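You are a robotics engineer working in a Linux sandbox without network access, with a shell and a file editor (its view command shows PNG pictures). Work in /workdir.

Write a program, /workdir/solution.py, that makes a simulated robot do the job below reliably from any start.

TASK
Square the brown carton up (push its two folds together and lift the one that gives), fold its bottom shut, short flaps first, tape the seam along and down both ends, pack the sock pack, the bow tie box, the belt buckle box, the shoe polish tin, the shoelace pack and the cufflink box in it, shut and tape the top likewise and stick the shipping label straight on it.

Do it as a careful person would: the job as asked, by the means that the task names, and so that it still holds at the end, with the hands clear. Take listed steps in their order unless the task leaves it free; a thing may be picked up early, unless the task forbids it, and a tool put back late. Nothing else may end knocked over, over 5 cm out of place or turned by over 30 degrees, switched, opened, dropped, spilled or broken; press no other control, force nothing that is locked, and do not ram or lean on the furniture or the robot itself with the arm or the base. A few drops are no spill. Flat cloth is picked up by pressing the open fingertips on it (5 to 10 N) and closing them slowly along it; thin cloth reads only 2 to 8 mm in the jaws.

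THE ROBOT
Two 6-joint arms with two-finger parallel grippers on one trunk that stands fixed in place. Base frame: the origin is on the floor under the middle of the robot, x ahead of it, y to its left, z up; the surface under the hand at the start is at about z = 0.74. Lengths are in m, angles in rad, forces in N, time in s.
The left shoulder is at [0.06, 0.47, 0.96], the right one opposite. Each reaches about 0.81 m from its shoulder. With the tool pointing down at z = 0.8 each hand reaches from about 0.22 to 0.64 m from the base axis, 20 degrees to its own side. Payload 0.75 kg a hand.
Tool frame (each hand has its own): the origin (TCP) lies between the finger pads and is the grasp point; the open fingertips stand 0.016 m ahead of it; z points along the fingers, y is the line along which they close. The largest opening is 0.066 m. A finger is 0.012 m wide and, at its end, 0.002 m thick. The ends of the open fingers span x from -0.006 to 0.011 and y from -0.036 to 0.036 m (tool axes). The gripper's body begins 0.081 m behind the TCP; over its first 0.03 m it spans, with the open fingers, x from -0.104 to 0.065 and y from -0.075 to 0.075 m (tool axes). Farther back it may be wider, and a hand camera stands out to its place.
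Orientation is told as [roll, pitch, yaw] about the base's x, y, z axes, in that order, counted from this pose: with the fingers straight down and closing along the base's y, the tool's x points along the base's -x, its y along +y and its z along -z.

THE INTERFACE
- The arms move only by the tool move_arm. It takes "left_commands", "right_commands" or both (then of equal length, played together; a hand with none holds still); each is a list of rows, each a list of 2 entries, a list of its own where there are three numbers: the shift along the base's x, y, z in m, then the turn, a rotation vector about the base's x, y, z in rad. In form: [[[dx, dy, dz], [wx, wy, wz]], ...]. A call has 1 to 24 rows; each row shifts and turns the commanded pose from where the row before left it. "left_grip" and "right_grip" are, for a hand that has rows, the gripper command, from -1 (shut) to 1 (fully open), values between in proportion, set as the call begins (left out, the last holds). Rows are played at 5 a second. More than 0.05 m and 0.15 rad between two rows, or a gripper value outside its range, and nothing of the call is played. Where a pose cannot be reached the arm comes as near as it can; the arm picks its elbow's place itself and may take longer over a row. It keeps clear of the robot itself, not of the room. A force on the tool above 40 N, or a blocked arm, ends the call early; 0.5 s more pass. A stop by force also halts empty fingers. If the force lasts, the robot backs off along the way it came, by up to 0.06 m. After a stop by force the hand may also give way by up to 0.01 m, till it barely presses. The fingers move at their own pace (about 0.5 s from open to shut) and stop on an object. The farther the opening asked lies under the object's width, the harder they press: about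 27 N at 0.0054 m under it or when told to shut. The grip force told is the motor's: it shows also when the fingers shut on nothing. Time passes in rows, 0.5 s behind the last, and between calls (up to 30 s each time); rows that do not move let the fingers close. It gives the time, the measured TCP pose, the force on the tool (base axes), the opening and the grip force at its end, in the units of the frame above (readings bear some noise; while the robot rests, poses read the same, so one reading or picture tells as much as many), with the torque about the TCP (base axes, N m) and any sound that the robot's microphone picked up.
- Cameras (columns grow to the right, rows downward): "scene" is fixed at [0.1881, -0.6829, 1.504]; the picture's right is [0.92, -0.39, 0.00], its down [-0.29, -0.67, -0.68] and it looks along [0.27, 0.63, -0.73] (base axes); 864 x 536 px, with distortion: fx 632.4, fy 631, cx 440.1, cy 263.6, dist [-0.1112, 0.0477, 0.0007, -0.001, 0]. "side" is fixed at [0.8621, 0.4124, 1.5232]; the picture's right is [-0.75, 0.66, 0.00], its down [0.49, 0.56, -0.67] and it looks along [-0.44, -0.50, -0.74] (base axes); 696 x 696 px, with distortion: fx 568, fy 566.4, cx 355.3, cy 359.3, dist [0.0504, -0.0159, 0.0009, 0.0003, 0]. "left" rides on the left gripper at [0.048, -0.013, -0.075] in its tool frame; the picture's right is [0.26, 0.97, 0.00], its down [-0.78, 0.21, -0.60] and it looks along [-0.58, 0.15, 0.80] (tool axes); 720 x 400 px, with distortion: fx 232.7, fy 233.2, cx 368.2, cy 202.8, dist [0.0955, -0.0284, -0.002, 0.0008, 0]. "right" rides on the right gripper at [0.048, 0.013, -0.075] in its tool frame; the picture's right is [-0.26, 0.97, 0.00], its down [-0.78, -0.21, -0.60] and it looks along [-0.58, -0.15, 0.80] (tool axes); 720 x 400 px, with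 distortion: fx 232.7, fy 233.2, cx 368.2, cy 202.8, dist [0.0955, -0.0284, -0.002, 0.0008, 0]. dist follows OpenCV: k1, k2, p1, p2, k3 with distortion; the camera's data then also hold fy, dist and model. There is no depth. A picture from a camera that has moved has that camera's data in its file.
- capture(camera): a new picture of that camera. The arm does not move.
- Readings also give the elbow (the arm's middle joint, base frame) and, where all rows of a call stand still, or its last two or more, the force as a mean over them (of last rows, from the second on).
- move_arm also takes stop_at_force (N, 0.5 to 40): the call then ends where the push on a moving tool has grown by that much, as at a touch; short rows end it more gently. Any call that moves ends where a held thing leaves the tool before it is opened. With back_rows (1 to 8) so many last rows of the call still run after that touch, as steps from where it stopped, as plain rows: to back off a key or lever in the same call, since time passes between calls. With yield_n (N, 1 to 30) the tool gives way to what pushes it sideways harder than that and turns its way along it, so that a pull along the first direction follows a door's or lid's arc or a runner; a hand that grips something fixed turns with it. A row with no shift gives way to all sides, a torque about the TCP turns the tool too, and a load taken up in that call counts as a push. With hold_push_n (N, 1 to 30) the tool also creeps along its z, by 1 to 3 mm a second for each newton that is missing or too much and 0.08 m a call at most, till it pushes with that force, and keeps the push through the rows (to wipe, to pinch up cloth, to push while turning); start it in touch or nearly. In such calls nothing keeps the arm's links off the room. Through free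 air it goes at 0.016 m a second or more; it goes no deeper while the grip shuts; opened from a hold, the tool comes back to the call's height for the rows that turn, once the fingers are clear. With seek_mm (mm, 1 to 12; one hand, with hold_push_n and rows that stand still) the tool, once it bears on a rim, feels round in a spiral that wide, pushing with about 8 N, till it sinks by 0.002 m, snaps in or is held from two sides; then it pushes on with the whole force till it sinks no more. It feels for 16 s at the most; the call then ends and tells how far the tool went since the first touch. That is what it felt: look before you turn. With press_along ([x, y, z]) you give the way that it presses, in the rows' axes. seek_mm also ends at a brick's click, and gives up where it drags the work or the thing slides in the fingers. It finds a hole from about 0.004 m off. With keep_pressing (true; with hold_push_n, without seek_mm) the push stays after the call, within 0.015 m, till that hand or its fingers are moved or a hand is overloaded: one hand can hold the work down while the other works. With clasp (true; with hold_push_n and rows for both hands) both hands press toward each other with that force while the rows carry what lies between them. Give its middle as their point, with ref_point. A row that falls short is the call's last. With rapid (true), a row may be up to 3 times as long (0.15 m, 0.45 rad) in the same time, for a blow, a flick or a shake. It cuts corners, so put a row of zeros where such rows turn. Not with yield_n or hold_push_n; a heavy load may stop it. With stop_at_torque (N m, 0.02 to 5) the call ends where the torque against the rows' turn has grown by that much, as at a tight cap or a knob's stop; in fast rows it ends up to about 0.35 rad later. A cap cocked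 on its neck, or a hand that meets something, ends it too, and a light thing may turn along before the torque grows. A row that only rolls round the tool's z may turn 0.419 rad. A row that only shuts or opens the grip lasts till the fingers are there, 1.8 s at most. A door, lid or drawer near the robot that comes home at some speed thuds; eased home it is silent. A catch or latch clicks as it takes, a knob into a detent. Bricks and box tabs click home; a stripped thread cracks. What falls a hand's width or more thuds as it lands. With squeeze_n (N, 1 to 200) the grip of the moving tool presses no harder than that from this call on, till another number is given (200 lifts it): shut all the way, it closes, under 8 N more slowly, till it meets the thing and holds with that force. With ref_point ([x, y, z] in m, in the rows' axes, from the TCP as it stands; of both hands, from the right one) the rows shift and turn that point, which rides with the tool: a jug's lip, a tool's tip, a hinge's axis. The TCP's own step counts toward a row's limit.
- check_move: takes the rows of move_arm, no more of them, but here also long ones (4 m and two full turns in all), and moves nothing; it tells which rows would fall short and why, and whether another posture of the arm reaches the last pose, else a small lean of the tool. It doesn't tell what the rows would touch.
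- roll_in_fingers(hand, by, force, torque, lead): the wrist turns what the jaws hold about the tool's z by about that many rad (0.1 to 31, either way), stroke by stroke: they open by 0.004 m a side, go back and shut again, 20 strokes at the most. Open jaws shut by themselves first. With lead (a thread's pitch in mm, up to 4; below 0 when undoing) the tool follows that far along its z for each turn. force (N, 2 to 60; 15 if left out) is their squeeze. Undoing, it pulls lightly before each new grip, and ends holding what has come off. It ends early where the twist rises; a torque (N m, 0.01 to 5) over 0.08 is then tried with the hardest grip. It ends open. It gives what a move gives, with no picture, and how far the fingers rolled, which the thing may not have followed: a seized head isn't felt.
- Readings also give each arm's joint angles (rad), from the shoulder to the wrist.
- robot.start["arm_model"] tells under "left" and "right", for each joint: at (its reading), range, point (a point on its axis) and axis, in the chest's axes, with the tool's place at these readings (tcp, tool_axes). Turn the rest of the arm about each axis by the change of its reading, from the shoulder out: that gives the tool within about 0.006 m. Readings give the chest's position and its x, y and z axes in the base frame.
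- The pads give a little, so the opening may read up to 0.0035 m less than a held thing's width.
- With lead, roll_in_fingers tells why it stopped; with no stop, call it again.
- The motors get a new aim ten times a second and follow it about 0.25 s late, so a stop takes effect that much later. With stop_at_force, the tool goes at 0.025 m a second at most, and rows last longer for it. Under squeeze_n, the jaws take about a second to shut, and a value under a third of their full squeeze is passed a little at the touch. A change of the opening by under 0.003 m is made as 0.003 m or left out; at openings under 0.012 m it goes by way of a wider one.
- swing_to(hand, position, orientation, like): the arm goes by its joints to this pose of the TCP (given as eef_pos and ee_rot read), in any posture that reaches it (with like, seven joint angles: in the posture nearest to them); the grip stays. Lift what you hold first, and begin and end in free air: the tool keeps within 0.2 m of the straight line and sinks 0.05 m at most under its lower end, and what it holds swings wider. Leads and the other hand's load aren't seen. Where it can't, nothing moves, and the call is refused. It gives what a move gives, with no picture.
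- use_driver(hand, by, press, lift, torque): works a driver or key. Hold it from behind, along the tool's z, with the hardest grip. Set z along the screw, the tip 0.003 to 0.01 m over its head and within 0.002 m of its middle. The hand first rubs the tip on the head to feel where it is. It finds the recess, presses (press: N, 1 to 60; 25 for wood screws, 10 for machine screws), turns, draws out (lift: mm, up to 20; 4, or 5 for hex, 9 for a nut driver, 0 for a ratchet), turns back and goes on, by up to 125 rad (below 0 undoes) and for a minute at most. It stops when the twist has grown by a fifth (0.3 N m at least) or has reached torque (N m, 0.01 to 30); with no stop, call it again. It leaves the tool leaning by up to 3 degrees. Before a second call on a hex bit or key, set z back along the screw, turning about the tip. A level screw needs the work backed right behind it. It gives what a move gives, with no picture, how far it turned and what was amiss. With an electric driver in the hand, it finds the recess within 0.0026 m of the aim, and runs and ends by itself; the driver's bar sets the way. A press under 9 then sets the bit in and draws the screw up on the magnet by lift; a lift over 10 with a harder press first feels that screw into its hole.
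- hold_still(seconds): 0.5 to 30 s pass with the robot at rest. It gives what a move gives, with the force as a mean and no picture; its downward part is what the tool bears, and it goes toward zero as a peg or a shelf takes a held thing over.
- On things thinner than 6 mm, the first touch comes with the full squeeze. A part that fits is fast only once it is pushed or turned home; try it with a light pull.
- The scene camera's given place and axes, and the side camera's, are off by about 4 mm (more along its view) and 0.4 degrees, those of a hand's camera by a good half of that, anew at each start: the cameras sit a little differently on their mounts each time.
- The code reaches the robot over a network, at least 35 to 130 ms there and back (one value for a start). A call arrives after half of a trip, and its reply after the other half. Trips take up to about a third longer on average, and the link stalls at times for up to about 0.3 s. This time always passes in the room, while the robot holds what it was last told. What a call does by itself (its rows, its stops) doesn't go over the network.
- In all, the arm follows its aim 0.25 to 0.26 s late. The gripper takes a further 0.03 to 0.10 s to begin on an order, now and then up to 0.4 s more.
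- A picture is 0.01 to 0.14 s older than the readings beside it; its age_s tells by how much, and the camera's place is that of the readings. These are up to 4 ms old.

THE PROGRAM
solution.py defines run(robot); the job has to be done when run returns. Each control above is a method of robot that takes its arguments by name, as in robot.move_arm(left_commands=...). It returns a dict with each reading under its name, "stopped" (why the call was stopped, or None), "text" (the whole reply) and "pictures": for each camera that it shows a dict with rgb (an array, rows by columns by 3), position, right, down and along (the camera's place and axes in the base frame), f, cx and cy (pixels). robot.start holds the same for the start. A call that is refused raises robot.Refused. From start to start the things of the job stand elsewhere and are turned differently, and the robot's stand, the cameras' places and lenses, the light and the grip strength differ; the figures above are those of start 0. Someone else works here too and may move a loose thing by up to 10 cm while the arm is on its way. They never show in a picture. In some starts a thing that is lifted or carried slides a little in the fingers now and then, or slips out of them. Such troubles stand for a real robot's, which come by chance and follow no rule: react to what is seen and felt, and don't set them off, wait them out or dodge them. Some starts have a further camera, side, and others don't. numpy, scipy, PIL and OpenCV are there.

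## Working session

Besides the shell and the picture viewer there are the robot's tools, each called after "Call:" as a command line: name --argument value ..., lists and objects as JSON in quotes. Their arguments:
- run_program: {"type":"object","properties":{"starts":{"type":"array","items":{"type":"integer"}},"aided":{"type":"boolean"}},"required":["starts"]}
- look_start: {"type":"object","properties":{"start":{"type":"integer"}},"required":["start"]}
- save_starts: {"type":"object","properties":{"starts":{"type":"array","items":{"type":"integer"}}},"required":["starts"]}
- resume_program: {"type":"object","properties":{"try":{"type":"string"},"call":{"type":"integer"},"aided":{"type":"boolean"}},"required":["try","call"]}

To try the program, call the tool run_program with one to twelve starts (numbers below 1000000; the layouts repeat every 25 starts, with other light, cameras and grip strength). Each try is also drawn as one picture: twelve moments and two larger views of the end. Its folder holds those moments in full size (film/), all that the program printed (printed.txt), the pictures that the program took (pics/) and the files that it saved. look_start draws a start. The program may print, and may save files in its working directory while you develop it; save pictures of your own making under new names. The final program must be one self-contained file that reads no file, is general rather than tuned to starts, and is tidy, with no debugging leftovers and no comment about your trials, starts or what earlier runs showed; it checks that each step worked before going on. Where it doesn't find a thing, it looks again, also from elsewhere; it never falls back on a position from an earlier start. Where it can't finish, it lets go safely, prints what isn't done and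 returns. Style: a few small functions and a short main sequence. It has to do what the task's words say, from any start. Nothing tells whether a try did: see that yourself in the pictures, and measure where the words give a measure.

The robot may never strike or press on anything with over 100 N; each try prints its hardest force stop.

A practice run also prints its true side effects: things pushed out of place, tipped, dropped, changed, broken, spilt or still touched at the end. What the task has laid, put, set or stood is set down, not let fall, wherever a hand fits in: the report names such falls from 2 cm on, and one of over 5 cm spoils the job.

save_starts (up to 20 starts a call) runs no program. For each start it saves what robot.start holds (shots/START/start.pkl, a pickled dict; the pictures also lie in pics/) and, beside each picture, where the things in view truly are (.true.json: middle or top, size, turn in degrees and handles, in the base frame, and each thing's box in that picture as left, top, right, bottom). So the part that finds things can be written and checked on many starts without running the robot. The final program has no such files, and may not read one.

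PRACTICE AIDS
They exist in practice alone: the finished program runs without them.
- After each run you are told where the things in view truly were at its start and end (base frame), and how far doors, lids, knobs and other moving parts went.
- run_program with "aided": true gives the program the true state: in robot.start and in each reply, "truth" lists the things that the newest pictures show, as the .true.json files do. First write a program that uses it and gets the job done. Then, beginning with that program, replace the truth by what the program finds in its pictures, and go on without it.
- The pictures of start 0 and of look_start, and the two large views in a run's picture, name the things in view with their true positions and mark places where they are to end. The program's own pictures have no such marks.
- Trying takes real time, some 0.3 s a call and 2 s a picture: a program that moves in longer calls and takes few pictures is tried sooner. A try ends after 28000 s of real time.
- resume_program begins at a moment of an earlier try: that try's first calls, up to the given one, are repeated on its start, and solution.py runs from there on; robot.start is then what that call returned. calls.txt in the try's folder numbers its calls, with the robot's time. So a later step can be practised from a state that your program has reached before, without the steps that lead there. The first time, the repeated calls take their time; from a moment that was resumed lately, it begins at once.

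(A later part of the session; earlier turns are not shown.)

```bash
cd /workdir && awk '/^## 131 goods_moved/,/^## 222 goods_moved/' runs/115_start14/log.txt | grep -v 'capture\|pack True\|box True\|tin True' | cut -c1-170 | head -90
```

```text
## 131 goods_moved False 2s [0, 0, 0, 0, 0, 0]
132 m r at [ 0.138 -0.759  1.03 ] err [-3  5  0] rot [-11  15  -1] push [0. 0. 0.] w 0.0 q [-1.29 -0.62  2.37 -0.03  0.7   0.02] F [-2.3, -0.4, -1.0]
133 m r at [ 0.544 -0.237  0.87 ] err [  70 -149   53] rot [-98  26  -7] push [0. 0. 0.] w 0.0 q [ 0.59  0.51  1.57 -0.53  0.74  2.36] F [-7.8, -4.1, 1.2]
134 m r at [ 0.472 -0.086  0.817] err [-3  2  1] rot [-4 -3  8] push [0. 0. 0.] w 0.0 q [ 0.9   0.7   1.43 -0.62  0.75  2.75] F [-6.1, -7.7, 1.8]
135 m r at [ 0.47  -0.086  0.787] err [-4  1  1] rot [-4 -1  9] push [0. 0. 0.] w 0.0 q [ 0.9   0.76  1.44 -0.66  0.7   2.8 ] F [1.3, 2.2, 3.5]
136 m r at [ 0.471 -0.089  0.77 ] err [-3 -2 -2] rot [-8  8  7] push [0. 0. 0.] w 0.0 q [ 0.9   0.79  1.44 -0.67  0.68  2.82] F [-6.0, -7.2, 4.5]
137 m r at [ 0.474 -0.088  0.764] err [ 0  0 -2] rot [-5  1 -1] push [-0.  0. -5.] w 0.0 q [ 0.9   0.81  1.43 -0.69  0.67  2.84] F [-7.3, -8.6, 8.1]
138 m r at [ 0.474 -0.087  0.764] err [0 1 0] rot [-3  0 -3] push [-0.  0. -5.] w 0.0 q [ 0.9   0.81  1.42 -0.69  0.67  2.85] F [-7.8, -7.3, 13.3]
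139 m r at [ 0.469 -0.085  0.764] err [ 9 -7  0] rot [  0  -8 -14] push [-1.6  1.1 -5. ] w 0.0 q [ 0.91  0.81  1.43 -0.71  0.68  2.89] F [7.2, 3.5, 3.5]
140 m r at [ 0.462 -0.08   0.764] err [ 1 -1  0] rot [ 2 -4 -5] push [-1.6  1.1 -5. ] w 0.0 q [ 0.93  0.81  1.44 -0.71  0.68  2.89] F [7.2, 1.9, 2.7]
141 m r at [ 0.457 -0.076  0.817] err [-4  2  1] rot [-7 -1 12] push [0. 0. 0.] w 0.0 q [ 0.94  0.7   1.44 -0.63  0.77  2.78] F [-0.4, 0.2, -6.0]
## 141 slide True 0s
142 m r at [ 0.265 -0.253  0.957] err [ 1 -3  0] rot [ 2 -7 -1] push [0. 0. 0.] w 0.0 q [ 1.18 -0.28  2.35 -0.7   0.95  1.25] F [2.7, 6.1, -0.6]
144 m r at [ 0.366 -0.405  0.95 ] err [-1  2 -2] rot [ 4  4 -2] push [0. 0. 0.] w 0.0 q [-0.12 -0.21  2.3   0.67  0.96 -1.15] F [-4.6, 1.6, -0.5]
146 m r at [ 0.14 -0.76  1.03] err [ 0  4 -1] rot [-13   0   0] push [0. 0. 0.] w 0.0 q [-1.29 -0.62  2.37 -0.01  0.69  0.01] F [0.6, -4.0, 3.9]
## 147 box 121120 L 0.93 3s [ 0.474 -0.211] 1.8 c2 [0 0 0 0] ERR [ 2 -2  0] -0.2 | ([0.47, -0.124, 0.742], -88.0, 0) wall 2 bot 0 0 0 -0 top 0 0 0 -0
148 m l at [0.136 0.761 1.037] err [-2 -7  0] rot [  3 -12   7] push [0. 0. 0.] w 0.0 q [-1.3  -0.63  2.37  0.01  0.7   0.  ] F [2.6, 4.1, 2.4]
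149 m l at [0.594 0.26  1.032] err [ 26 117  19] rot [ 34 -43 176] push [0. 0. 0.] w 0.0 q [0.29 0.37 1.27 0.28 0.97 0.28] F [-10.9, 3.5, -3.3]
150 m l at [0.563 0.138 1.014] err [-5 -6  2] rot [-5  4 -2] push [0. 0. 0.] w 0.0 q [0.49 0.5  1.12 0.31 1.01 0.32] F [-11.9, 5.8, -2.3]
151 m l at [0.465 0.009 0.844] err [-4 -3  4] rot [-4  2 -2] push [0. 0. 0.] w 0.0 q [0.73 0.84 1.05 0.44 1.01 0.54] F [-8.4, 8.6, 2.0]
152 m r at [ 0.14  -0.759  1.029] err [-1  5 -2] rot [-10  -4  -5] push [0. 0. 0.] w 0.0656 q [-1.3  -0.62  2.38 -0.01  0.69  0.01] F [3.7, -2.5, 1.2]
153 m r at [ 0.48  -0.396  0.833] err [-2  2  0] rot [ 3  1 -2] push [0. 0. 0.] w 0.0656 q [0.12 0.43 1.77 0.16 0.93 0.05] F [-8.0, -1.5, 2.0]
## 156 box 162506 L 0.85 3s [ 0.475 -0.211] 1.8 c2 [0 0 0 0] ERR [ 2 -3  0] -0.2 | ([0.47, -0.124, 0.742], -88.0, 0) wall 2 bot 0 0 0 -0 top 0 0 0 -0
## 156 moved False
157 m l at [0.465 0.009 0.762] err [-4 -4  2] rot [ 4  7 -3] push [0. 0. 0.] w 0.0 q [0.73 0.98 1.06 0.49 0.88 0.46] F [-8.5, 7.6, 3.5]
157 m r at [ 0.479 -0.396  0.771] err [-3  2 -1] rot [-1  6  1] push [0. 0. 0.] w 0.0656 q [0.12 0.56 1.8  0.18 0.78 0.02] F [1.7, 0.9, 3.3]
158 m l at [0.473 0.014 0.761] err [3 1 0] rot [-8 -2  2] push [0. 0. 0.] w 0.0 q [0.71 0.98 1.06 0.5  0.87 0.43] F [0.9, -1.5, 3.6]
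158 m r at [ 0.484 -0.398  0.773] err [2 0 0] rot [ 2 -4  1] push [0. 0. 0.] w 0.0656 q [0.12 0.56 1.79 0.18 0.78 0.01] F [-7.4, -0.1, 2.6]
159 m l at [0.47  0.015 0.758] err [ 1  2 -2] rot [5 2 3] push [0. 0. 0.] w 0.0 q [0.71 0.98 1.07 0.49 0.87 0.45] F [10.1, -8.4, -5.4]
159 m r at [ 0.483 -0.399  0.772] err [ 0 -1  0] rot [-3 -4  1] push [0. 0. 0.] w 0.0656 q [0.12 0.56 1.79 0.17 0.78 0.01] F [8.7, 1.1, -4.6]
160 m l at [0.468 0.014 0.758] err [-1  1 -3] rot [ 8  7 -1] push [0. 0. 0.] w 0.0 q [0.72 0.98 1.07 0.49 0.88 0.45] F [5.6, -4.8, -3.6]
160 m r at [ 0.481 -0.398  0.773] err [-1  0  1] rot [ 4  4 -6] push [0. 0. 0.] w 0.0656 q [0.11 0.56 1.79 0.18 0.79 0.02] F [-0.9, -0.4, -5.7]
161 m l at [0.469 0.002 0.756] err [ 0 -1  3] rot [-4 -2  2] push [0. 0. 0.] w 0.0 q [0.73 1.01 1.02 0.49 0.87 0.47] F [-10.8, 10.5, 2.8]
161 m r at [ 0.483 -0.386  0.773] err [1 0 2] rot [  5  -4 -13] push [0. 0. 0.] w 0.0656 q [0.14 0.56 1.79 0.18 0.78 0.05] F [-8.2, -2.1, 2.4]
162 m l at [ 0.456 -0.008  0.756] err [-14 -12   3] rot [  0   2 -26] push [ 0.2 -7.2 -4. ] w 0.0 q [0.76 1.01 1.02 0.48 0.88 0.47] F [-7.7, 8.0, 1.6]
162 m r at [ 0.48  -0.367  0.772] err [-2 18  3] rot [12 -4 15] push [-0.2  8.  -0.1] w 0.0658 q [0.18 0.56 1.78 0.19 0.77 0.05] F [-5.9, -1.6, 2.0]
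## 162 lift_fold 0.3832259651857266 0s
163 m l at [ 0.455 -0.009  0.756] err [-15 -13   3] rot [  0   2 -28] push [ 0.2 -7.2 -4. ] w 0.0 q [0.76 1.01 1.02 0.48 0.88 0.47] F [-6.3, 7.3, 3.5]
163 m r at [ 0.478 -0.363  0.804] err [-4 19  3] rot [ 8 -1 24] push [-0.2  8.  -0.7] w 0.0656 q [0.19 0.49 1.78 0.17 0.85 0.08] F [-0.4, -0.6, -5.4]
164 m l at [ 0.457 -0.009  0.757] err [-13 -13   3] rot [ -7  -4 -26] push [ 0.1 -3.6 -4. ] w 0.0 q [0.76 1.01 1.02 0.49 0.87 0.46] F [-0.3, -0.9, 2.4]
164 m r at [ 0.479 -0.376  0.776] err [-3 10  1] rot [ 9 -1 13] push [-0.1  4.  -0.1] w 0.0656 q [0.17 0.55 1.79 0.19 0.78 0.04] F [1.8, 0.6, 3.1]
## 164 lift_fold 0.39052390355253347 0s
## 164 gives False 0s
165 m r at [ 0.482 -0.425  0.825] err [-1  0  0] rot [-4 -1  4] push [0. 0. 0.] w 0.0656 q [ 0.06  0.44  1.78  0.15  0.92 -0.02] F [-0.1, 1.7, -4.7]
166 m l at [ 0.452 -0.014  0.807] err [-6 -5  1] rot [ 4  3 -7] push [0. 0. 0.] w 0.0 q [0.77 0.92 1.01 0.45 0.96 0.53] F [-0.2, -0.3, -4.6]
167 m l at [0.463 0.004 0.954] err [-2 -3  2] rot [0 6 1] push [0. 0. 0.] w 0.0 q [ 0.7   0.72  0.93  0.51  1.2  -0.64] F [-0.6, -1.6, -4.4]
169 m l at [ 0.299 -0.087  0.957] err [-3 -2 -1] rot [ 7 -1 -7] push [0. 0. 0.] w 0.0 q [ 1.29  0.65  1.04 -0.45  1.14  0.55] F [4.6, -17.0, -0.1]
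171 m l at [0.483 0.584 1.05 ] err [ 344 -184   12] rot [ -65  139 -918] push [0. 0. 0.] w 0.0 q [-0.2  -0.09  1.81 -0.2   0.89  0.25] F [8.6, 1.2, 1.9]
172 m l at [0.137 0.762 1.039] err [-1 -6  1] rot [ 4  3 -6] push [0. 0. 0.] w 0.0 q [-1.3  -0.63  2.36 -0.    0.71 -0.  ] F [1.0, 4.9, 2.9]
173 m r at [ 0.265 -0.249  0.957] err [ 0 -2 -1] rot [-2 -4 -1] push [0. 0. 0.] w 0.0656 q [ 1.19 -0.27  2.34 -0.7   0.95  1.24] F [3.3, 5.7, -0.1]
175 m r at [ 0.366 -0.399  0.949] err [-2  3 -4] rot [ 3  8 -3] push [0. 0. 0.] w 0.0656 q [-0.1  -0.2   2.3   0.67  0.95 -1.14] F [-3.8, 1.0, 0.0]
177 m r at [ 0.14  -0.759  1.029] err [ 0  5 -2] rot [-8  4  2] push [0. 0. 0.] w 0.0656 q [-1.29 -0.62  2.37 -0.01  0.69  0.01] F [0.8, -4.5, 1.6]
## 178 box 204109 L 0.96 4s [ 0.474 -0.225] 2.4 c2 [ 1  0  0 -1] ERR [ 1 -2  0] -0.6 | ([0.469, -0.138, 0.742], -87.0, 0) wall 2 bot 0 0 0 -0 top . 0 0 -0
## 178 box 204108 L 0.96 3s [ 0.474 -0.225] 2.4 c2 [ 1  0  0 -1] ERR [ 1 -2  0] -0.6 | ([0.469, -0.138, 0.742], -87.0, 0) wall 2 bot 0 0 0 -0 top . 0 0 -0
## 178 box 204108 L 0.96 3s [ 0.474 -0.225] 2.4 c2 [ 1  0  0 -1] ERR [ 1 -2  0] -0.6 | ([0.469, -0.138, 0.742], -87.0, 0) wall 2 bot 0 0 0 -0 top . 0 0 -0
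179 m l at [0.418 0.14  0.98 ] err [-4 -6  3] rot [  2   9 -13] push [0. 0. 0.] w 0.0 q [ 0.67  0.66  0.87  0.18  1.89 -0.24] F [-10.0, 6.6, -3.0]
181 m l at [0.321 0.08  0.979] err [-1 -1  1] rot [ 9 -4 -7] push [0. 0. 0.] w 0.0 q [ 1.16  0.44  1.29 -0.44  1.57 -0.83] F [5.2, -12.5, 0.5]
183 m l at [0.197 0.754 1.04 ] err [ 59 -14   3] rot [ -33   96 -245] push [0. 0. 0.] w 0.0 q [-1.09 -0.54  2.28 -0.05  0.78 -0.04] F [2.5, 5.0, 3.2]
184 m l at [0.138 0.761 1.039] err [-1 -7  1] rot [ 1 -8  6] push [0. 0. 0.] w 0.0 q [-1.29 -0.63  2.36 -0.    0.71  0.02] F [2.6, 4.6, 2.7]
## 185 goods_moved False 2s [0, 0, 0, 0, 0, 0]
186 m l at [0.598 0.242 1.035] err [ 29 112  21] rot [ 33 -42 164] push [0. 0. 0.] w 0.0 q [0.32 0.41 1.2  0.27 0.99 0.32] F [-11.4, 4.5, -4.0]
187 m l at [0.564 0.125 1.018] err [-5 -4  4] rot [-5  2  0] push [0. 0. 0.] w 0.0 q [0.51 0.53 1.07 0.3  1.02 0.36] F [-12.6, 7.0, -3.6]
188 m l at [ 0.464 -0.005  0.845] err [-3 -4  5] rot [-1  4 -7] push [0. 0. 0.] w 0.0 q [0.75 0.87 0.98 0.42 1.04 0.59] F [-11.9, 10.0, 0.7]
189 m r at [ 0.482 -0.408  0.835] err [-2  3  1] rot [ 0  2 -2] push [0. 0. 0.] w 0.0656 q [0.09 0.42 1.77 0.15 0.95 0.02] F [-7.4, 0.1, 0.3]
## 192 box 163875 L 0.84 3s [ 0.475 -0.225] 2.4 c2 [ 1  0  0 -1] ERR [ 2 -2  0] -0.6 | ([0.469, -0.138, 0.742], -87.0, 0) wall 2 bot 0 0 0 -0 top 0 0 0 -0
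## 192 moved False
193 m l at [ 0.463 -0.004  0.763] err [-4 -4  3] rot [ 5  7 -7] push [0. 0. 0.] w 0.0 q [0.75 1.   1.01 0.47 0.9  0.51] F [-10.0, 9.0, 3.8]
193 m r at [ 0.481 -0.407  0.772] err [-3  4 -2] rot [1 2 4] push [0. 0. 0.] w 0.0656 q [ 0.09  0.55  1.8   0.18  0.79 -0.02] F [0.5, 0.8, 3.7]
194 m l at [ 0.467 -0.     0.759] err [ 1  0 -2] rot [-5  2  4] push [0. 0. 0.] w 0.0 q [0.74 1.01 1.02 0.48 0.87 0.49] F [3.0, -3.0, 2.5]
194 m r at [ 0.485 -0.414  0.774] err [ 1 -3 -1] rot [0 2 4] push [0. 0. 0.] w 0.0656 q [ 0.08  0.56  1.78  0.17  0.8  -0.03] F [-8.0, 0.3, 2.7]
195 m l at [0.467 0.003 0.757] err [ 0  4 -4] rot [13  3  6] push [0. 0. 0.] w 0.0 q [0.74 1.01 1.02 0.46 0.88 0.51] F [11.2, -9.1, -5.1]
195 m r at [ 0.484 -0.413  0.775] err [ 0 -2  0] rot [-4 -3 -6] push [0. 0. 0.] w 0.0656 q [ 0.08  0.55  1.79  0.17  0.79 -0.02] F [9.1, 0.9, -4.8]
196 m l at [ 0.468 -0.002  0.762] err [ 2 -1  1] rot [-5 -5  0] push [0. 0. 0.] w 0.0 q [0.74 1.   1.01 0.47 0.88 0.5 ] F [6.1, -4.8, -5.2]
196 m r at [ 0.484 -0.41   0.775] err [0 1 1] rot [ 1 -1 -6] push [0. 0. 0.] w 0.0656 q [ 0.09  0.55  1.79  0.18  0.79 -0.02] F [-5.9, -0.8, 0.8]
197 m l at [ 0.47  -0.012  0.76 ] err [ 3 -2  6] rot [-10 -12  -5] push [0. 0. 0.] w 0.0 q [0.75 1.04 0.95 0.46 0.89 0.51] F [-10.5, 11.2, 4.1]
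197 m r at [ 0.486 -0.397  0.773] err [2 2 1] rot [ 6 -1 -3] push [0. 0. 0.] w 0.0656 q [0.12 0.56 1.77 0.18 0.79 0.  ] F [-8.3, -2.1, 3.3]
198 m l at [ 0.458 -0.023  0.761] err [ -9 -14   8] rot [-15  -9 -23] push [ 0.3 -7.2 -4. ] w 0.0 q [0.77 1.04 0.95 0.47 0.89 0.52] F [-10.0, 10.1, 4.5]
198 m r at [ 0.483 -0.376  0.774] err [-1 23  2] rot [13 -1 25] push [-0.3  8.  -0.1] w 0.0656 q [0.16 0.57 1.77 0.19 0.79 0.01] F [-6.5, -1.9, 2.3]
## 198 lift_fold 0.37648612681135407 0s
199 m l at [ 0.458 -0.023  0.761] err [ -9 -14   8] rot [-15  -9 -23] push [ 0.3 -7.2 -4. ] w 0.0 q [0.78 1.04 0.95 0.47 0.89 0.52] F [-3.1, 5.6, 2.7]
199 m r at [ 0.482 -0.374  0.805] err [-2 22  2] rot [ 9  1 34] push [-0.3  8.  -0.7] w 0.0656 q [0.17 0.5  1.76 0.17 0.87 0.03] F [0.4, -0.8, -4.9]
200 m l at [ 0.458 -0.024  0.761] err [ -9 -14   8] rot [-17 -10 -28] push [ 0.2 -3.6 -4. ] w 0.0 q [0.78 1.04 0.95 0.47 0.89 0.51] F [-4.3, 2.9, 4.3]
200 m r at [ 0.481 -0.386  0.778] err [-2 13  1] rot [ 8  8 15] push [-0.2  4.  -0.1] w 0.0656 q [0.14 0.55 1.78 0.18 0.81 0.01] F [1.3, 2.3, 3.4]
## 200 lift_fold 0.3856254697803418 0s
## 200 gives False 0s
201 m r at [ 0.485 -0.438  0.825] err [-1  1 -2] rot [-5 -4  4] push [0. 0. 0.] w 0.0656 q [ 0.03  0.44  1.77  0.15  0.93 -0.05] F [-0.6, 0.3, -5.9]
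202 m l at [ 0.452 -0.031  0.813] err [-6 -7  2] rot [  4   6 -12] push [0. 0. 0.] w 0.0 q [0.79 0.96 0.92 0.43 1.   0.58] F [0.2, -1.0, -5.3]
203 m l at [ 0.465 -0.011  0.958] err [-2 -5  5] rot [-5 -4 -2] push [0. 0. 0.] w 0.0 q [ 0.72  0.77  0.82  0.5   1.24 -0.62] F [8.8, -7.8, -0.5]
205 m l at [ 0.301 -0.099  0.959] err [-3 -2  1] rot [ 6 -3 -8] push [0. 0. 0.] w 0.0 q [ 1.29  0.7   0.95 -0.44  1.18  0.52] F [5.3, -18.0, 0.5]
207 m l at [0.513 0.548 1.054] err [ 375 -219   16] rot [  -57   157 -1003] push [0. 0. 0.] w 0.0 q [-0.1  -0.01  1.71 -0.21  0.93  0.25] F [9.3, 0.7, 2.0]
```

```bash
cd /workdir && python3 final.py && cp solution.py final_116.py && rm -rf src_116 && cp -r src src_116 && diff final_105.py final_116.py; wc solution.py; head -30 solution.py
```

```text
3244 lines, longest 118 over 0
1920a1921,1937
> def goods_moved(job):
>     """Whether a fresh look beside the bench shows that goods have been moved since they were last seen; notes their
>     new places.
>     """
>     left = job.rig.left
>     views = look(job.rig, left, spot(BENCH) + 0.18 * Y, SPYING, job.around())
>     job.park(left)
>     views.append(job.rig.shoot('scene'))
>     moved = False
>     for good in job.goods:
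>         seen = copy.copy(good)
>         if seen.find(views, job.large(good), job.edge, 0.14) and norm(seen.place[:2] - good.place[:2]) > 0.025:
>             good.place = seen.place
>             moved = True
>     return moved
> 
> 
2131,2132c2148,2154
<     zone += [area(goal, [-0.145, 0], [0.145, 0.25]), area(goal, [-0.04, 0], [0.04, 0.285])]
<     clear(job, zone + [area(STOOD, [-0.11, -0.14], [0.11, 0.14])])
---
>     zone += [
>         area(goal, [-0.145, 0], [0.145, 0.25]), area(goal, [-0.04, 0], [0.04, 0.285]),
>         area(STOOD, [-0.11, -0.14], [0.11, 0.14])
>     ]
>     clear(job, zone)
>     if goods_moved(job):
>         clear(job, zone)
2201c2223,2225
<     """Open the walls, follow the right fold up and over, and bend the walls so far that they spring back square."""
---
>     """Open the walls, follow the right fold up and over, and bend the walls so far that they spring back square. The
>     folds go no farther than that, so the fingertip holds them there only lightly.
>     """
2208,2209c2232,2234
<     def arc(*angles):
<         return [crook_pose(place, angle) for angle in angles]
---
>     def bend(push, *angles, lift=0):
>         right.push = K @ push
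>         rig.go(0.01, right=[crook_pose(place, angle, 0, lift) for angle in angles])
2219,2220c2244
<         right.push = K @ [0, 6, -11]
<         rig.go(0.01, right=arc(*([max(start, 77)] * 3)))
---
>         bend([0, 6, -11], *([max(start, 77)] * 3))
2229,2231c2253,2255
<         for push, angles in (([0, 3, -12], (84, 90)), ([0, 2, -5], (100, 110, 115)), ([0, 2, -5], (125, 135))):
<             right.push = K @ push
<             rig.go(0.01, right=arc(*angles))
---
>         bend([0, 3, -12], 84, 90)
>         bend([0, 2, -5], 100, 110, 115)
>         bend(NO_PUSH, 125, 135, lift=0.002)
2233c2257
<         rig.go(0.01, right=arc(130, 120, 110, 100, 90))
---
>         bend([0, 2, -5], 130, 120, 110, 100, 90)
  3243  16387 126845 solution.py
"""Set up a folding carton, tape its bottom, pack it, tape its top and label it.

Poses are pairs (position, axes) in the base frame, solids are triples (middle, axes, half sizes), and a place is x, y
and a heading on the table. Both arms and the cameras are first calibrated on the flat carton's outline.
"""

import contextlib
import copy

import cv2
import numpy as np
from scipy import ndimage
from scipy.optimize import least_squares, minimize
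from scipy.spatial.transform import Rotation


# --- Geometry -------------------------------------------------------------------------------------------------------

X, Y, Z = np.eye(3)
NO_PUSH = np.zeros(3)
DOWN = np.diag([-1.0, 1, -1])
TABLE = 0.74
rad = np.radians


class Trouble(Exception):
    """Something that keeps a step from being done."""
```

Call:
run_program --starts '[249,250,251,252,253,254,255,256,257,258,259,260]'

```text
start 249: the program ran to its end; ended at 2319 s after 1228 calls; force stops 0; side effects: none; picture: runs/116_start249/film.png
truly, at the start (base frame, m): brown carton middle [0.43, -0.035, 0.742], turned -90.0 degrees; sock pack middle [0.289, 0.184, 0.759], turned 62.0 degrees; brown carton inside top [0.383, -0.035, 0.828], turned -90.0 degrees; bow tie box middle [0.507, 0.162, 0.753], turned 92.0 degrees; belt buckle box middle [0.39, 0.277, 0.752], turned -87.0 degrees; shoe polish tin middle [0.467, 0.264, 0.751], turned 97.0 degrees; shoelace pack middle [0.601, 0.116, 0.75], turned -1.0 degrees; cufflink box middle [0.305, 0.275, 0.755], turned -95.0 degrees; shipping label middle [0.59, 0.225, 0.815], turned -90.0 degrees; brown carton front bottom flap middle [0.334, -0.035, 0.742], turned to 0.0 degrees (shut 90.0, open 0.0); brown carton back bottom flap middle [0.334, -0.205, 0.752], turned to 0.0 degrees (shut 90.0, open 0.0); brown carton left bottom flap middle [0.338, 0.0, 0.749], turned to 0.0 degrees (shut 90.0, open 0.0); brown carton back wall middle [0.43, -0.205, 0.752], turned to 178.0 degrees (shut 90.0, open 0.0); brown carton left wall middle [0.43, 0.0, 0.749], turned to 2.0 degrees (shut 90.0, open 0.0); brown carton right bottom flap middle [0.338, -0.24, 0.745], turned to -0.0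 degrees (shut 90.0, open 0.0); brown carton right wall middle [0.43, -0.24, 0.745], turned to 2.0 degrees (shut 90.0, open 0.0)
truly, at the end (base frame, m): brown carton middle [0.432, -0.005, 0.795], turned -33.0 degrees; sock pack middle [0.403, -0.046, 0.766], turned 146.0 degrees; brown carton inside top [0.384, -0.077, 0.748], turned -33.0 degrees; bow tie box middle [0.34, -0.092, 0.76], turned -34.0 degrees; belt buckle box middle [0.402, -0.048, 0.797], turned 144.0 degrees; shoe polish tin middle [0.403, -0.047, 0.82], turned 34.0 degrees; shoelace pack middle [0.368, -0.11, 0.78], turned -34.0 degrees; cufflink box middle [0.371, -0.111, 0.805], turned 55.0 degrees; shipping label middle [0.409, -0.042, 0.85], turned -124.0 degrees; lifeboat middle [0.305, 0.765, 0.748], turned -100.0 degrees; ship cabin middle [0.32, 0.915, 0.759], turned -82.0 degrees; large sail middle [0.355, 1.031, 0.784], turned -90.0 degrees; small sail middle [0.355, 0.491, 0.779], turned -90.0 degrees; ship hull middle [0.5, 0.745, 0.791], turned -90.0 degrees
truly, parts that move: brown carton front bottom flap turns from 90 (shut) to 0 (open) degrees: 0 at the start, -38.7 to 90.7 on the way, 90 at the end; brown carton back bottom flap turns from 90 (shut) to 0 (open) degrees: 0 at the start, -41.6 to 90.6 on the way, 90 at the end; brown carton left bottom flap turns from 90 (shut) to 0 (open) degrees: 0 at the start, 0 to 159.4 on the way, 89.7 at the end; brown carton back wall turns from 90 (shut) to 0 (open) degrees: 178 at the start, 45 to 178 on the way, 89.8 at the end; brown carton left wall turns from 90 (shut) to 0 (open) degrees: 2 at the start, 2 to 135 on the way, 90.2 at the end; brown carton right bottom flap turns from 90 (shut) to 0 (open) degrees: -0 at the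 start, -0 to 163.4 on the way, 89.7 at the end; brown carton right wall turns from 90 (shut) to 0 (open) degrees: 2 at the start, 2 to 135 on the way, 90.2 at the end; brown carton back top flap turns from 90 (shut) to 0 (open) degrees: 0 at the start, -38.3 to 90.5 on the way, 89.9 at the end

start 250: the program ran to its end; ended at 2274 s after 1201 calls; force stops 0; side effects: none; picture: runs/116_start250/film.png
truly, at the start (base frame, m): brown carton middle [0.48, -0.085, 0.742], turned -90.0 degrees; sock pack middle [0.342, 0.129, 0.759], turned -67.0 degrees; brown carton inside top [0.433, -0.085, 0.828], turned -90.0 degrees; bow tie box middle [0.44, 0.12, 0.753], turned -92.0 degrees; belt buckle box middle [0.43, 0.212, 0.752], turned -29.0 degrees; shoe polish tin middle [0.523, 0.225, 0.751], turned -90.0 degrees; shoelace pack middle [0.51, 0.088, 0.75], turned 89.0 degrees; cufflink box middle [0.63, 0.07, 0.755], turned 119.0 degrees; shipping label middle [0.64, 0.175, 0.815], turned -90.0 degrees; small sail middle [0.405, 0.331, 0.779], turned -90.0 degrees; brown carton left bottom flap middle [0.388, -0.05, 0.749], turned to 0.0 degrees (shut 90.0, open 0.0); brown carton front bottom flap middle [0.384, -0.085, 0.742], turned to 0.0 degrees (shut 90.0, open 0.0); small sail middle [0.405, 0.386, 0.779], turned -90.0 degrees; brown carton back bottom flap middle [0.384, -0.255, 0.752], turned to 0.0 degrees (shut 90.0, open 0.0); brown carton left wall middle [0.48, -0.05, 0.749], turned to 2.0 degrees (shut 90.0, open 0.0); topmast middle [0.54, 0.305, 0.783], turned -70.0 degrees
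truly, at the end (base frame, m): brown carton middle [0.432, -0.006, 0.795], turned -34.0 degrees; sock pack middle [0.403, -0.047, 0.766], turned 147.0 degrees; brown carton inside top [0.384, -0.078, 0.748], turned -34.0 degrees; bow tie box middle [0.365, -0.107, 0.76], turned -43.0 degrees; belt buckle box middle [0.405, -0.048, 0.797], turned -34.0 degrees; shoe polish tin middle [0.403, -0.048, 0.82], turned -168.0 degrees; shoelace pack middle [0.365, -0.106, 0.783], turned 145.0 degrees; cufflink box middle [0.365, -0.105, 0.808], turned -33.0 degrees; shipping label middle [0.407, -0.042, 0.85], turned -123.0 degrees; lifeboat middle [0.355, 0.715, 0.748], turned -100.0 degrees; ship cabin middle [0.37, 0.865, 0.759], turned -82.0 degrees; model cannon middle [0.356, 0.582, 0.751], turned -115.0 degrees; large sail middle [0.405, 0.981, 0.784], turned -90.0 degrees
truly, parts that move: brown carton left bottom flap turns from 90 (shut) to 0 (open) degrees: 0 at the start, 0 to 154.6 on the way, 89.7 at the end; brown carton front bottom flap turns from 90 (shut) to 0 (open) degrees: 0 at the start, -38.1 to 90.6 on the way, 90 at the end; brown carton back bottom flap turns from 90 (shut) to 0 (open) degrees: 0 at the start, -42.6 to 90.5 on the way, 90 at the end; brown carton left wall turns from 90 (shut) to 0 (open) degrees: 2 at the start, 2 to 90.6 on the way, 90.5 at the end; brown carton right bottom flap turns from 90 (shut) to 0 (open) degrees: -0 at the start, -0 to 163.5 on the way, 89.7 at the end; brown carton back wall turns from 90 (shut) to 0 (open) degrees: 178 at the start, 45 to 178 on the way, 89.5 at the end; brown carton right wall turns from 90 (shut) to 0 (open) degrees: 2 at the start, 2 to 135 on the way, 90.5 at the end; brown carton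 back top flap turns from 90 (shut) to 0 (open) degrees: 0 at the start, -38.7 to 90.6 on the way, 90.1 at the end

start 251: the program ran to its end; ended at 1980 s after 1059 calls; force stops 0; side effects: none; picture: runs/116_start251/film.png
truly, at the start (base frame, m): brown carton middle [0.468, -0.1, 0.742], turned -65.0 degrees; sock pack middle [0.352, 0.13, 0.759], turned -177.0 degrees; brown carton inside top [0.425, -0.12, 0.828], turned -65.0 degrees; bow tie box middle [0.463, 0.122, 0.753], turned -141.0 degrees; belt buckle box middle [0.427, 0.224, 0.752], turned 52.0 degrees; shoe polish tin middle [0.511, 0.233, 0.751], turned -92.0 degrees; shoelace pack middle [0.561, 0.13, 0.75], turned -71.0 degrees; cufflink box middle [0.312, 0.27, 0.755], turned -97.0 degrees; shipping label middle [0.649, 0.141, 0.815], turned -82.0 degrees; brown carton front bottom flap middle [0.381, -0.141, 0.742], turned to 0.0 degrees (shut 90.0, open 0.0); brown carton left bottom flap middle [0.369, -0.108, 0.749], turned to 0.0 degrees (shut 90.0, open 0.0); small sail middle [0.405, 0.331, 0.779], turned -90.0 degrees; brown carton back bottom flap middle [0.453, -0.295, 0.752], turned to 0.0 degrees (shut 90.0, open 0.0); brown carton left wall middle [0.453, -0.069, 0.749], turned to 2.0 degrees (shut 90.0, open 0.0); brown carton back wall middle [0.54, -0.254, 0.752], turned to 178.0 degrees (shut 90.0, open 0.0); brown carton right bottom flap middle [0.471, -0.325, 0.745], turned to -0.0 degrees (shut 90.0, open 0.0)
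truly, at the end (base frame, m): brown carton middle [0.426, 0.005, 0.795], turned -36.0 degrees; sock pack middle [0.398, -0.033, 0.766], turned -40.0 degrees; brown carton inside top [0.374, -0.065, 0.748], turned -36.0 degrees; bow tie box middle [0.354, -0.089, 0.76], turned -37.0 degrees; belt buckle box middle [0.399, -0.032, 0.797], turned -36.0 degrees; shoe polish tin middle [0.397, -0.035, 0.82], turned 140.0 degrees; shoelace pack middle [0.355, -0.091, 0.783], turned -38.0 degrees; cufflink box middle [0.356, -0.092, 0.808], turned 146.0 degrees; shipping label middle [0.407, -0.03, 0.85], turned -125.0 degrees; lifeboat middle [0.355, 0.715, 0.748], turned -100.0 degrees; ship cabin middle [0.37, 0.865, 0.759], turned -82.0 degrees; model cannon middle [0.356, 0.582, 0.751], turned -115.0 degrees; large sail middle [0.405, 0.981, 0.784], turned -90.0 degrees
truly, parts that move: brown carton front bottom flap turns from 90 (shut) to 0 (open) degrees: 0 at the start, -37.8 to 90.3 on the way, 90 at the end; brown carton left bottom flap turns from 90 (shut) to 0 (open) degrees: 0 at the start, 0 to 151.2 on the way, 89.7 at the end; brown carton back bottom flap turns from 90 (shut) to 0 (open) degrees: 0 at the start, -42.6 to 90.3 on the way, 90 at the end; brown carton left wall turns from 90 (shut) to 0 (open) degrees: 2 at the start, 2 to 93.7 on the way, 87.9 at the end; brown carton back wall turns from 90 (shut) to 0 (open) degrees: 178 at the start, 45 to 178 on the way, 92.1 at the end; brown carton right bottom flap turns from 90 (shut) to 0 (open) degrees: -0 at the start, -0 to 163.6 on the way, 89.7 at the end; brown carton right wall turns from 90 (shut) to 0 (open) degrees: 2 at the start, 2 to 135 on the way, 87.9 at the end; brown carton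 back top flap turns from 90 (shut) to 0 (open) degrees: 0 at the start, -37.3 to 90.4 on the way, 89.9 at the end

start 252: the program ran to its end; ended at 2748 s after 1393 calls; force stops 0; side effects: none; picture: runs/116_start252/film.png
truly, at the start (base frame, m): brown carton middle [0.355, -0.232, 0.742], turned -87.0 degrees; sock pack middle [0.302, -0.048, 0.759], turned -93.0 degrees; brown carton inside top [0.308, -0.234, 0.828], turned -87.0 degrees; bow tie box middle [0.393, -0.05, 0.753], turned 162.0 degrees; belt buckle box middle [0.618, -0.181, 0.752], turned -121.0 degrees; shoe polish tin middle [0.403, 0.05, 0.751], turned -110.0 degrees; shoelace pack middle [0.497, 0.006, 0.75], turned 146.0 degrees; cufflink box middle [0.287, 0.057, 0.755], turned -97.0 degrees; shipping label middle [0.593, 0.047, 0.815], turned -97.0 degrees; small sail middle [0.355, 0.181, 0.779], turned -90.0 degrees; topmast middle [0.49, 0.155, 0.783], turned -70.0 degrees; small sail middle [0.355, 0.236, 0.779], turned -90.0 degrees; brown carton back wall middle [0.365, -0.401, 0.752], turned to 178.0 degrees (shut 90.0, open 0.0); brown carton left wall middle [0.353, -0.196, 0.749], turned to 2.0 degrees (shut 90.0, open 0.0); brown carton back bottom flap middle [0.269, -0.407, 0.752], turned to 0.0 degrees (shut 90.0, open 0.0); brown carton front bottom flap middle [0.259, -0.237, 0.742], turned to 0.0 degrees (shut 90.0, open 0.0)
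truly, at the end (base frame, m): brown carton middle [0.429, 0.001, 0.795], turned -33.0 degrees; sock pack middle [0.399, -0.044, 0.766], turned -33.0 degrees; brown carton inside top [0.381, -0.071, 0.748], turned -33.0 degrees; bow tie box middle [0.365, -0.102, 0.76], turned 153.0 degrees; belt buckle box middle [0.404, -0.045, 0.797], turned -41.0 degrees; shoe polish tin middle [0.401, -0.043, 0.82], turned -155.0 degrees; shoelace pack middle [0.366, -0.103, 0.783], turned 146.0 degrees; cufflink box middle [0.364, -0.101, 0.808], turned -124.0 degrees; shipping label middle [0.409, -0.036, 0.85], turned -123.0 degrees; blue tape gun middle [0.455, -0.601, 0.769], turned 2.0 degrees
truly, parts that move: brown carton back wall turns from 90 (shut) to 0 (open) degrees: 178 at the start, 45 to 178 on the way, 90.7 at the end; brown carton left wall turns from 90 (shut) to 0 (open) degrees: 2 at the start, 2 to 135 on the way, 89.3 at the end; brown carton back bottom flap turns from 90 (shut) to 0 (open) degrees: 0 at the start, -43.1 to 90.7 on the way, 90 at the end; brown carton front bottom flap turns from 90 (shut) to 0 (open) degrees: 0 at the start, -41.2 to 90.6 on the way, 90 at the end; brown carton left bottom flap turns from 90 (shut) to 0 (open) degrees: 0 at the start, 0 to 158.5 on the way, 89.7 at the end; brown carton back top flap turns from 90 (shut) to 0 (open) degrees: 0 at the start, -39.6 to 90.6 on the way, 90.1 at the end; brown carton front top flap turns from 90 (shut) to 0 (open) degrees: 0 at the start, -39.9 to 90.6 on the way, 90.6 at the end; brown carton left top flap turns from 90 (shut) to 0 (open) degrees: 0 at the start, 0 to 161 on the way, 95.6 at the end

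start 253: the program ran to its end; ended at 2024 s after 1069 calls; force stops 0; side effects: none; picture: runs/116_start253/film.png
truly, at the start (base frame, m): brown carton middle [0.468, -0.167, 0.742], turned -75.0 degrees; sock pack middle [0.296, 0.029, 0.759], turned -93.0 degrees; brown carton inside top [0.422, -0.179, 0.828], turned -75.0 degrees; bow tie box middle [0.373, 0.067, 0.753], turned -99.0 degrees; belt buckle box middle [0.377, 0.177, 0.752], turned -94.0 degrees; shoe polish tin middle [0.49, 0.178, 0.751], turned -99.0 degrees; shoelace pack middle [0.503, 0.055, 0.75], turned -41.0 degrees; cufflink box middle [0.297, 0.187, 0.755], turned -91.0 degrees; shipping label middle [0.628, 0.096, 0.815], turned -80.0 degrees; brown carton left bottom flap middle [0.369, -0.157, 0.749], turned to 0.0 degrees (shut 90.0, open 0.0); brown carton front bottom flap middle [0.375, -0.192, 0.742], turned to 0.0 degrees (shut 90.0, open 0.0); brown carton left wall middle [0.458, -0.133, 0.749], turned to 2.0 degrees (shut 90.0, open 0.0); small sail middle [0.355, 0.281, 0.779], turned -90.0 degrees; brown carton back bottom flap middle [0.419, -0.356, 0.752], turned to 0.0 degrees (shut 90.0, open 0.0); small sail middle [0.355, 0.336, 0.779], turned -90.0 degrees; brown carton left top flap middle [0.548, -0.109, 0.749], turned to 0.0 degrees (shut 90.0, open 0.0)
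truly, at the end (base frame, m): brown carton middle [0.433, 0.0, 0.795], turned -34.0 degrees; sock pack middle [0.403, -0.04, 0.766], turned -33.0 degrees; brown carton inside top [0.385, -0.072, 0.748], turned -34.0 degrees; bow tie box middle [0.36, -0.097, 0.76], turned -29.0 degrees; belt buckle box middle [0.405, -0.039, 0.797], turned -23.0 degrees; shoe polish tin middle [0.402, -0.043, 0.82], turned 165.0 degrees; shoelace pack middle [0.362, -0.097, 0.783], turned -34.0 degrees; cufflink box middle [0.371, -0.103, 0.808], turned 151.0 degrees; shipping label middle [0.409, -0.036, 0.85], turned -123.0 degrees; ship cabin middle [0.32, 0.815, 0.759], turned -82.0 degrees; lifeboat middle [0.305, 0.665, 0.748], turned -100.0 degrees; large sail middle [0.355, 0.931, 0.784], turned -90.0 degrees; model cannon middle [0.306, 0.532, 0.751], turned -115.0 degrees; sail stand middle [0.355, 0.985, 0.775], turned -90.0 degrees; ship hull middle [0.5, 0.645, 0.791], turned -90.0 degrees
truly, parts that move: brown carton left bottom flap turns from 90 (shut) to 0 (open) degrees: 0 at the start, 0 to 153.1 on the way, 89.7 at the end; brown carton front bottom flap turns from 90 (shut) to 0 (open) degrees: 0 at the start, -38.2 to 90.6 on the way, 90 at the end; brown carton left wall turns from 90 (shut) to 0 (open) degrees: 2 at the start, 2 to 135 on the way, 90.4 at the end; brown carton back bottom flap turns from 90 (shut) to 0 (open) degrees: 0 at the start, -42.3 to 90.5 on the way, 90 at the end; brown carton left top flap turns from 90 (shut) to 0 (open) degrees: 0 at the start, 0 to 157.7 on the way, 94.6 at the end; brown carton back wall turns from 90 (shut) to 0 (open) degrees: 178 at the start, 45 to 178 on the way, 89.6 at the end; brown carton right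 wall turns from 90 (shut) to 0 (open) degrees: 2 at the start, 2 to 135 on the way, 90.4 at the end; brown carton right bottom flap turns from 90 (shut) to 0 (open) degrees: -0 at the start, -0 to 162.3 on the way, 89.8 at the end

start 254: the program ran to its end; ended at 2247 s after 1176 calls; force stops 0; side effects: none; picture: runs/116_start254/film.png
truly, at the start (base frame, m): sock pack middle [0.299, -0.048, 0.759], turned -53.0 degrees; brown carton inside top [0.452, -0.153, 0.828], turned -108.0 degrees; bow tie box middle [0.384, 0.064, 0.753], turned -101.0 degrees; belt buckle box middle [0.379, 0.183, 0.752], turned 97.0 degrees; shoe polish tin middle [0.48, 0.191, 0.751], turned -98.0 degrees; shoelace pack middle [0.517, 0.055, 0.75], turned -98.0 degrees; cufflink box middle [0.286, 0.1, 0.755], turned -173.0 degrees; shipping label middle [0.635, 0.119, 0.815], turned -75.0 degrees; small sail middle [0.355, 0.281, 0.779], turned -90.0 degrees; small sail middle [0.355, 0.336, 0.779], turned -90.0 degrees; topmast middle [0.49, 0.255, 0.783], turned -70.0 degrees; brown carton left bottom flap middle [0.42, -0.106, 0.749], turned to 0.0 degrees (shut 90.0, open 0.0); sail stand middle [0.355, 0.335, 0.77], turned -90.0 degrees; topmast middle [0.49, 0.315, 0.783], turned -80.0 degrees; brown carton front bottom flap middle [0.405, -0.138, 0.742], turned to 0.0 degrees (shut 90.0, open 0.0); small sail middle [0.355, 0.391, 0.779], turned -90.0 degrees
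truly, at the end (base frame, m): brown carton middle [0.433, 0.001, 0.795], turned -34.0 degrees; sock pack middle [0.405, -0.042, 0.766], turned -39.0 degrees; brown carton inside top [0.384, -0.071, 0.748], turned -34.0 degrees; bow tie box middle [0.362, -0.099, 0.76], turned -35.0 degrees; shoe polish tin middle [0.402, -0.04, 0.82], turned 140.0 degrees; shoelace pack middle [0.367, -0.102, 0.783], turned -34.0 degrees; cufflink box middle [0.366, -0.101, 0.808], turned -42.0 degrees; shipping label middle [0.406, -0.037, 0.85], turned -124.0 degrees; ship cabin middle [0.32, 0.815, 0.759], turned -82.0 degrees; lifeboat middle [0.305, 0.665, 0.748], turned -100.0 degrees; large sail middle [0.355, 0.931, 0.784], turned -90.0 degrees; model cannon middle [0.306, 0.532, 0.751], turned -115.0 degrees; sail stand middle [0.355, 0.985, 0.775], turned -90.0 degrees; ship hull middle [0.5, 0.645, 0.791], turned -90.0 degrees
truly, parts that move: brown carton left bottom flap turns from 90 (shut) to 0 (open) degrees: 0 at the start, 0 to 158.6 on the way, 89.7 at the end; brown carton front bottom flap turns from 90 (shut) to 0 (open) degrees: 0 at the start, -38.3 to 90.7 on the way, 90 at the end; brown carton back bottom flap turns from 90 (shut) to 0 (open) degrees: 0 at the start, -42.6 to 90.7 on the way, 90 at the end; brown carton right bottom flap turns from 90 (shut) to 0 (open) degrees: -0 at the start, -0 to 163.9 on the way, 89.9 at the end; brown carton left wall turns from 90 (shut) to 0 (open) degrees: 2 at the start, 2 to 92.3 on the way, 90 at the end; brown carton back wall turns from 90 (shut) to 0 (open) degrees: 178 at the start, 45 to 178 on the way, 90 at the end; brown carton right wall turns from 90 (shut) to 0 (open) degrees: 2 at the start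, 2 to 135 on the way, 90 at the end; brown carton back top flap turns from 90 (shut) to 0 (open) degrees: 0 at the start, -38.9 to 90.6 on the way, 90.1 at the end

start 255: the program ran to its end; ended at 2477 s after 1261 calls; force stops 0; side effects: none; picture: runs/116_start255/film.png
truly, at the start (base frame, m): brown carton middle [0.422, -0.145, 0.742], turned -72.0 degrees; sock pack middle [0.306, 0.055, 0.759], turned 84.0 degrees; brown carton inside top [0.377, -0.16, 0.828], turned -72.0 degrees; bow tie box middle [0.394, 0.072, 0.753], turned -105.0 degrees; belt buckle box middle [0.588, 0.011, 0.752], turned -174.0 degrees; shoe polish tin middle [0.522, 0.126, 0.751], turned -113.0 degrees; shoelace pack middle [0.486, 0.044, 0.75], turned -160.0 degrees; cufflink box middle [0.348, 0.176, 0.755], turned 146.0 degrees; shipping label middle [0.619, 0.14, 0.815], turned -93.0 degrees; small sail middle [0.355, 0.282, 0.779], turned -90.0 degrees; small sail middle [0.355, 0.337, 0.779], turned -90.0 degrees; topmast middle [0.49, 0.255, 0.783], turned -70.0 degrees; brown carton left bottom flap middle [0.323, -0.14, 0.749], turned to 0.0 degrees (shut 90.0, open 0.0); brown carton front bottom flap middle [0.33, -0.175, 0.742], turned to 0.0 degrees (shut 90.0, open 0.0); sail stand middle [0.355, 0.335, 0.77], turned -90.0 degrees; small sail middle [0.355, 0.392, 0.779], turned -90.0 degrees
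truly, at the end (base frame, m): brown carton middle [0.426, -0.005, 0.795], turned -32.0 degrees; sock pack middle [0.397, -0.043, 0.766], turned 148.0 degrees; brown carton inside top [0.38, -0.078, 0.748], turned -32.0 degrees; bow tie box middle [0.359, -0.107, 0.76], turned -25.0 degrees; belt buckle box middle [0.402, -0.048, 0.797], turned 149.0 degrees; shoe polish tin middle [0.398, -0.046, 0.82], turned -113.0 degrees; shoelace pack middle [0.36, -0.108, 0.783], turned 147.0 degrees; cufflink box middle [0.361, -0.108, 0.808], turned 58.0 degrees; shipping label middle [0.402, -0.043, 0.85], turned -122.0 degrees; ship cabin middle [0.32, 0.815, 0.759], turned -82.0 degrees; lifeboat middle [0.305, 0.665, 0.748], turned -100.0 degrees; large sail middle [0.355, 0.932, 0.784], turned -90.0 degrees; model cannon middle [0.306, 0.532, 0.751], turned -115.0 degrees; sail stand middle [0.355, 0.985, 0.775], turned -90.0 degrees; ship hull middle [0.5, 0.646, 0.791], turned -90.0 degrees
truly, parts that move: brown carton left bottom flap turns from 90 (shut) to 0 (open) degrees: 0 at the start, 0 to 154.6 on the way, 89.7 at the end; brown carton front bottom flap turns from 90 (shut) to 0 (open) degrees: 0 at the start, -38.3 to 90.4 on the way, 90 at the end; brown carton left wall turns from 90 (shut) to 0 (open) degrees: 2 at the start, 2 to 135 on the way, 91.4 at the end; brown carton back bottom flap turns from 90 (shut) to 0 (open) degrees: 0 at the start, -42.1 to 90.4 on the way, 90 at the end; brown carton back wall turns from 90 (shut) to 0 (open) degrees: 178 at the start, 45 to 178 on the way, 88.6 at the end; brown carton right bottom flap turns from 90 (shut) to 0 (open) degrees: -0 at the start, -0 to 162.4 on the way, 89.8 at the end; brown carton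 right wall turns from 90 (shut) to 0 (open) degrees: 2 at the start, 2 to 135 on the way, 91.4 at the end; brown carton right top flap turns from 90 (shut) to 0 (open) degrees: -0 at the start, -0 to 159.4 on the way, 94.3 at the end

start 256: the program ran to its end; ended at 2215 s after 1129 calls; force stops 0; side effects: none; picture: runs/116_start256/film.png
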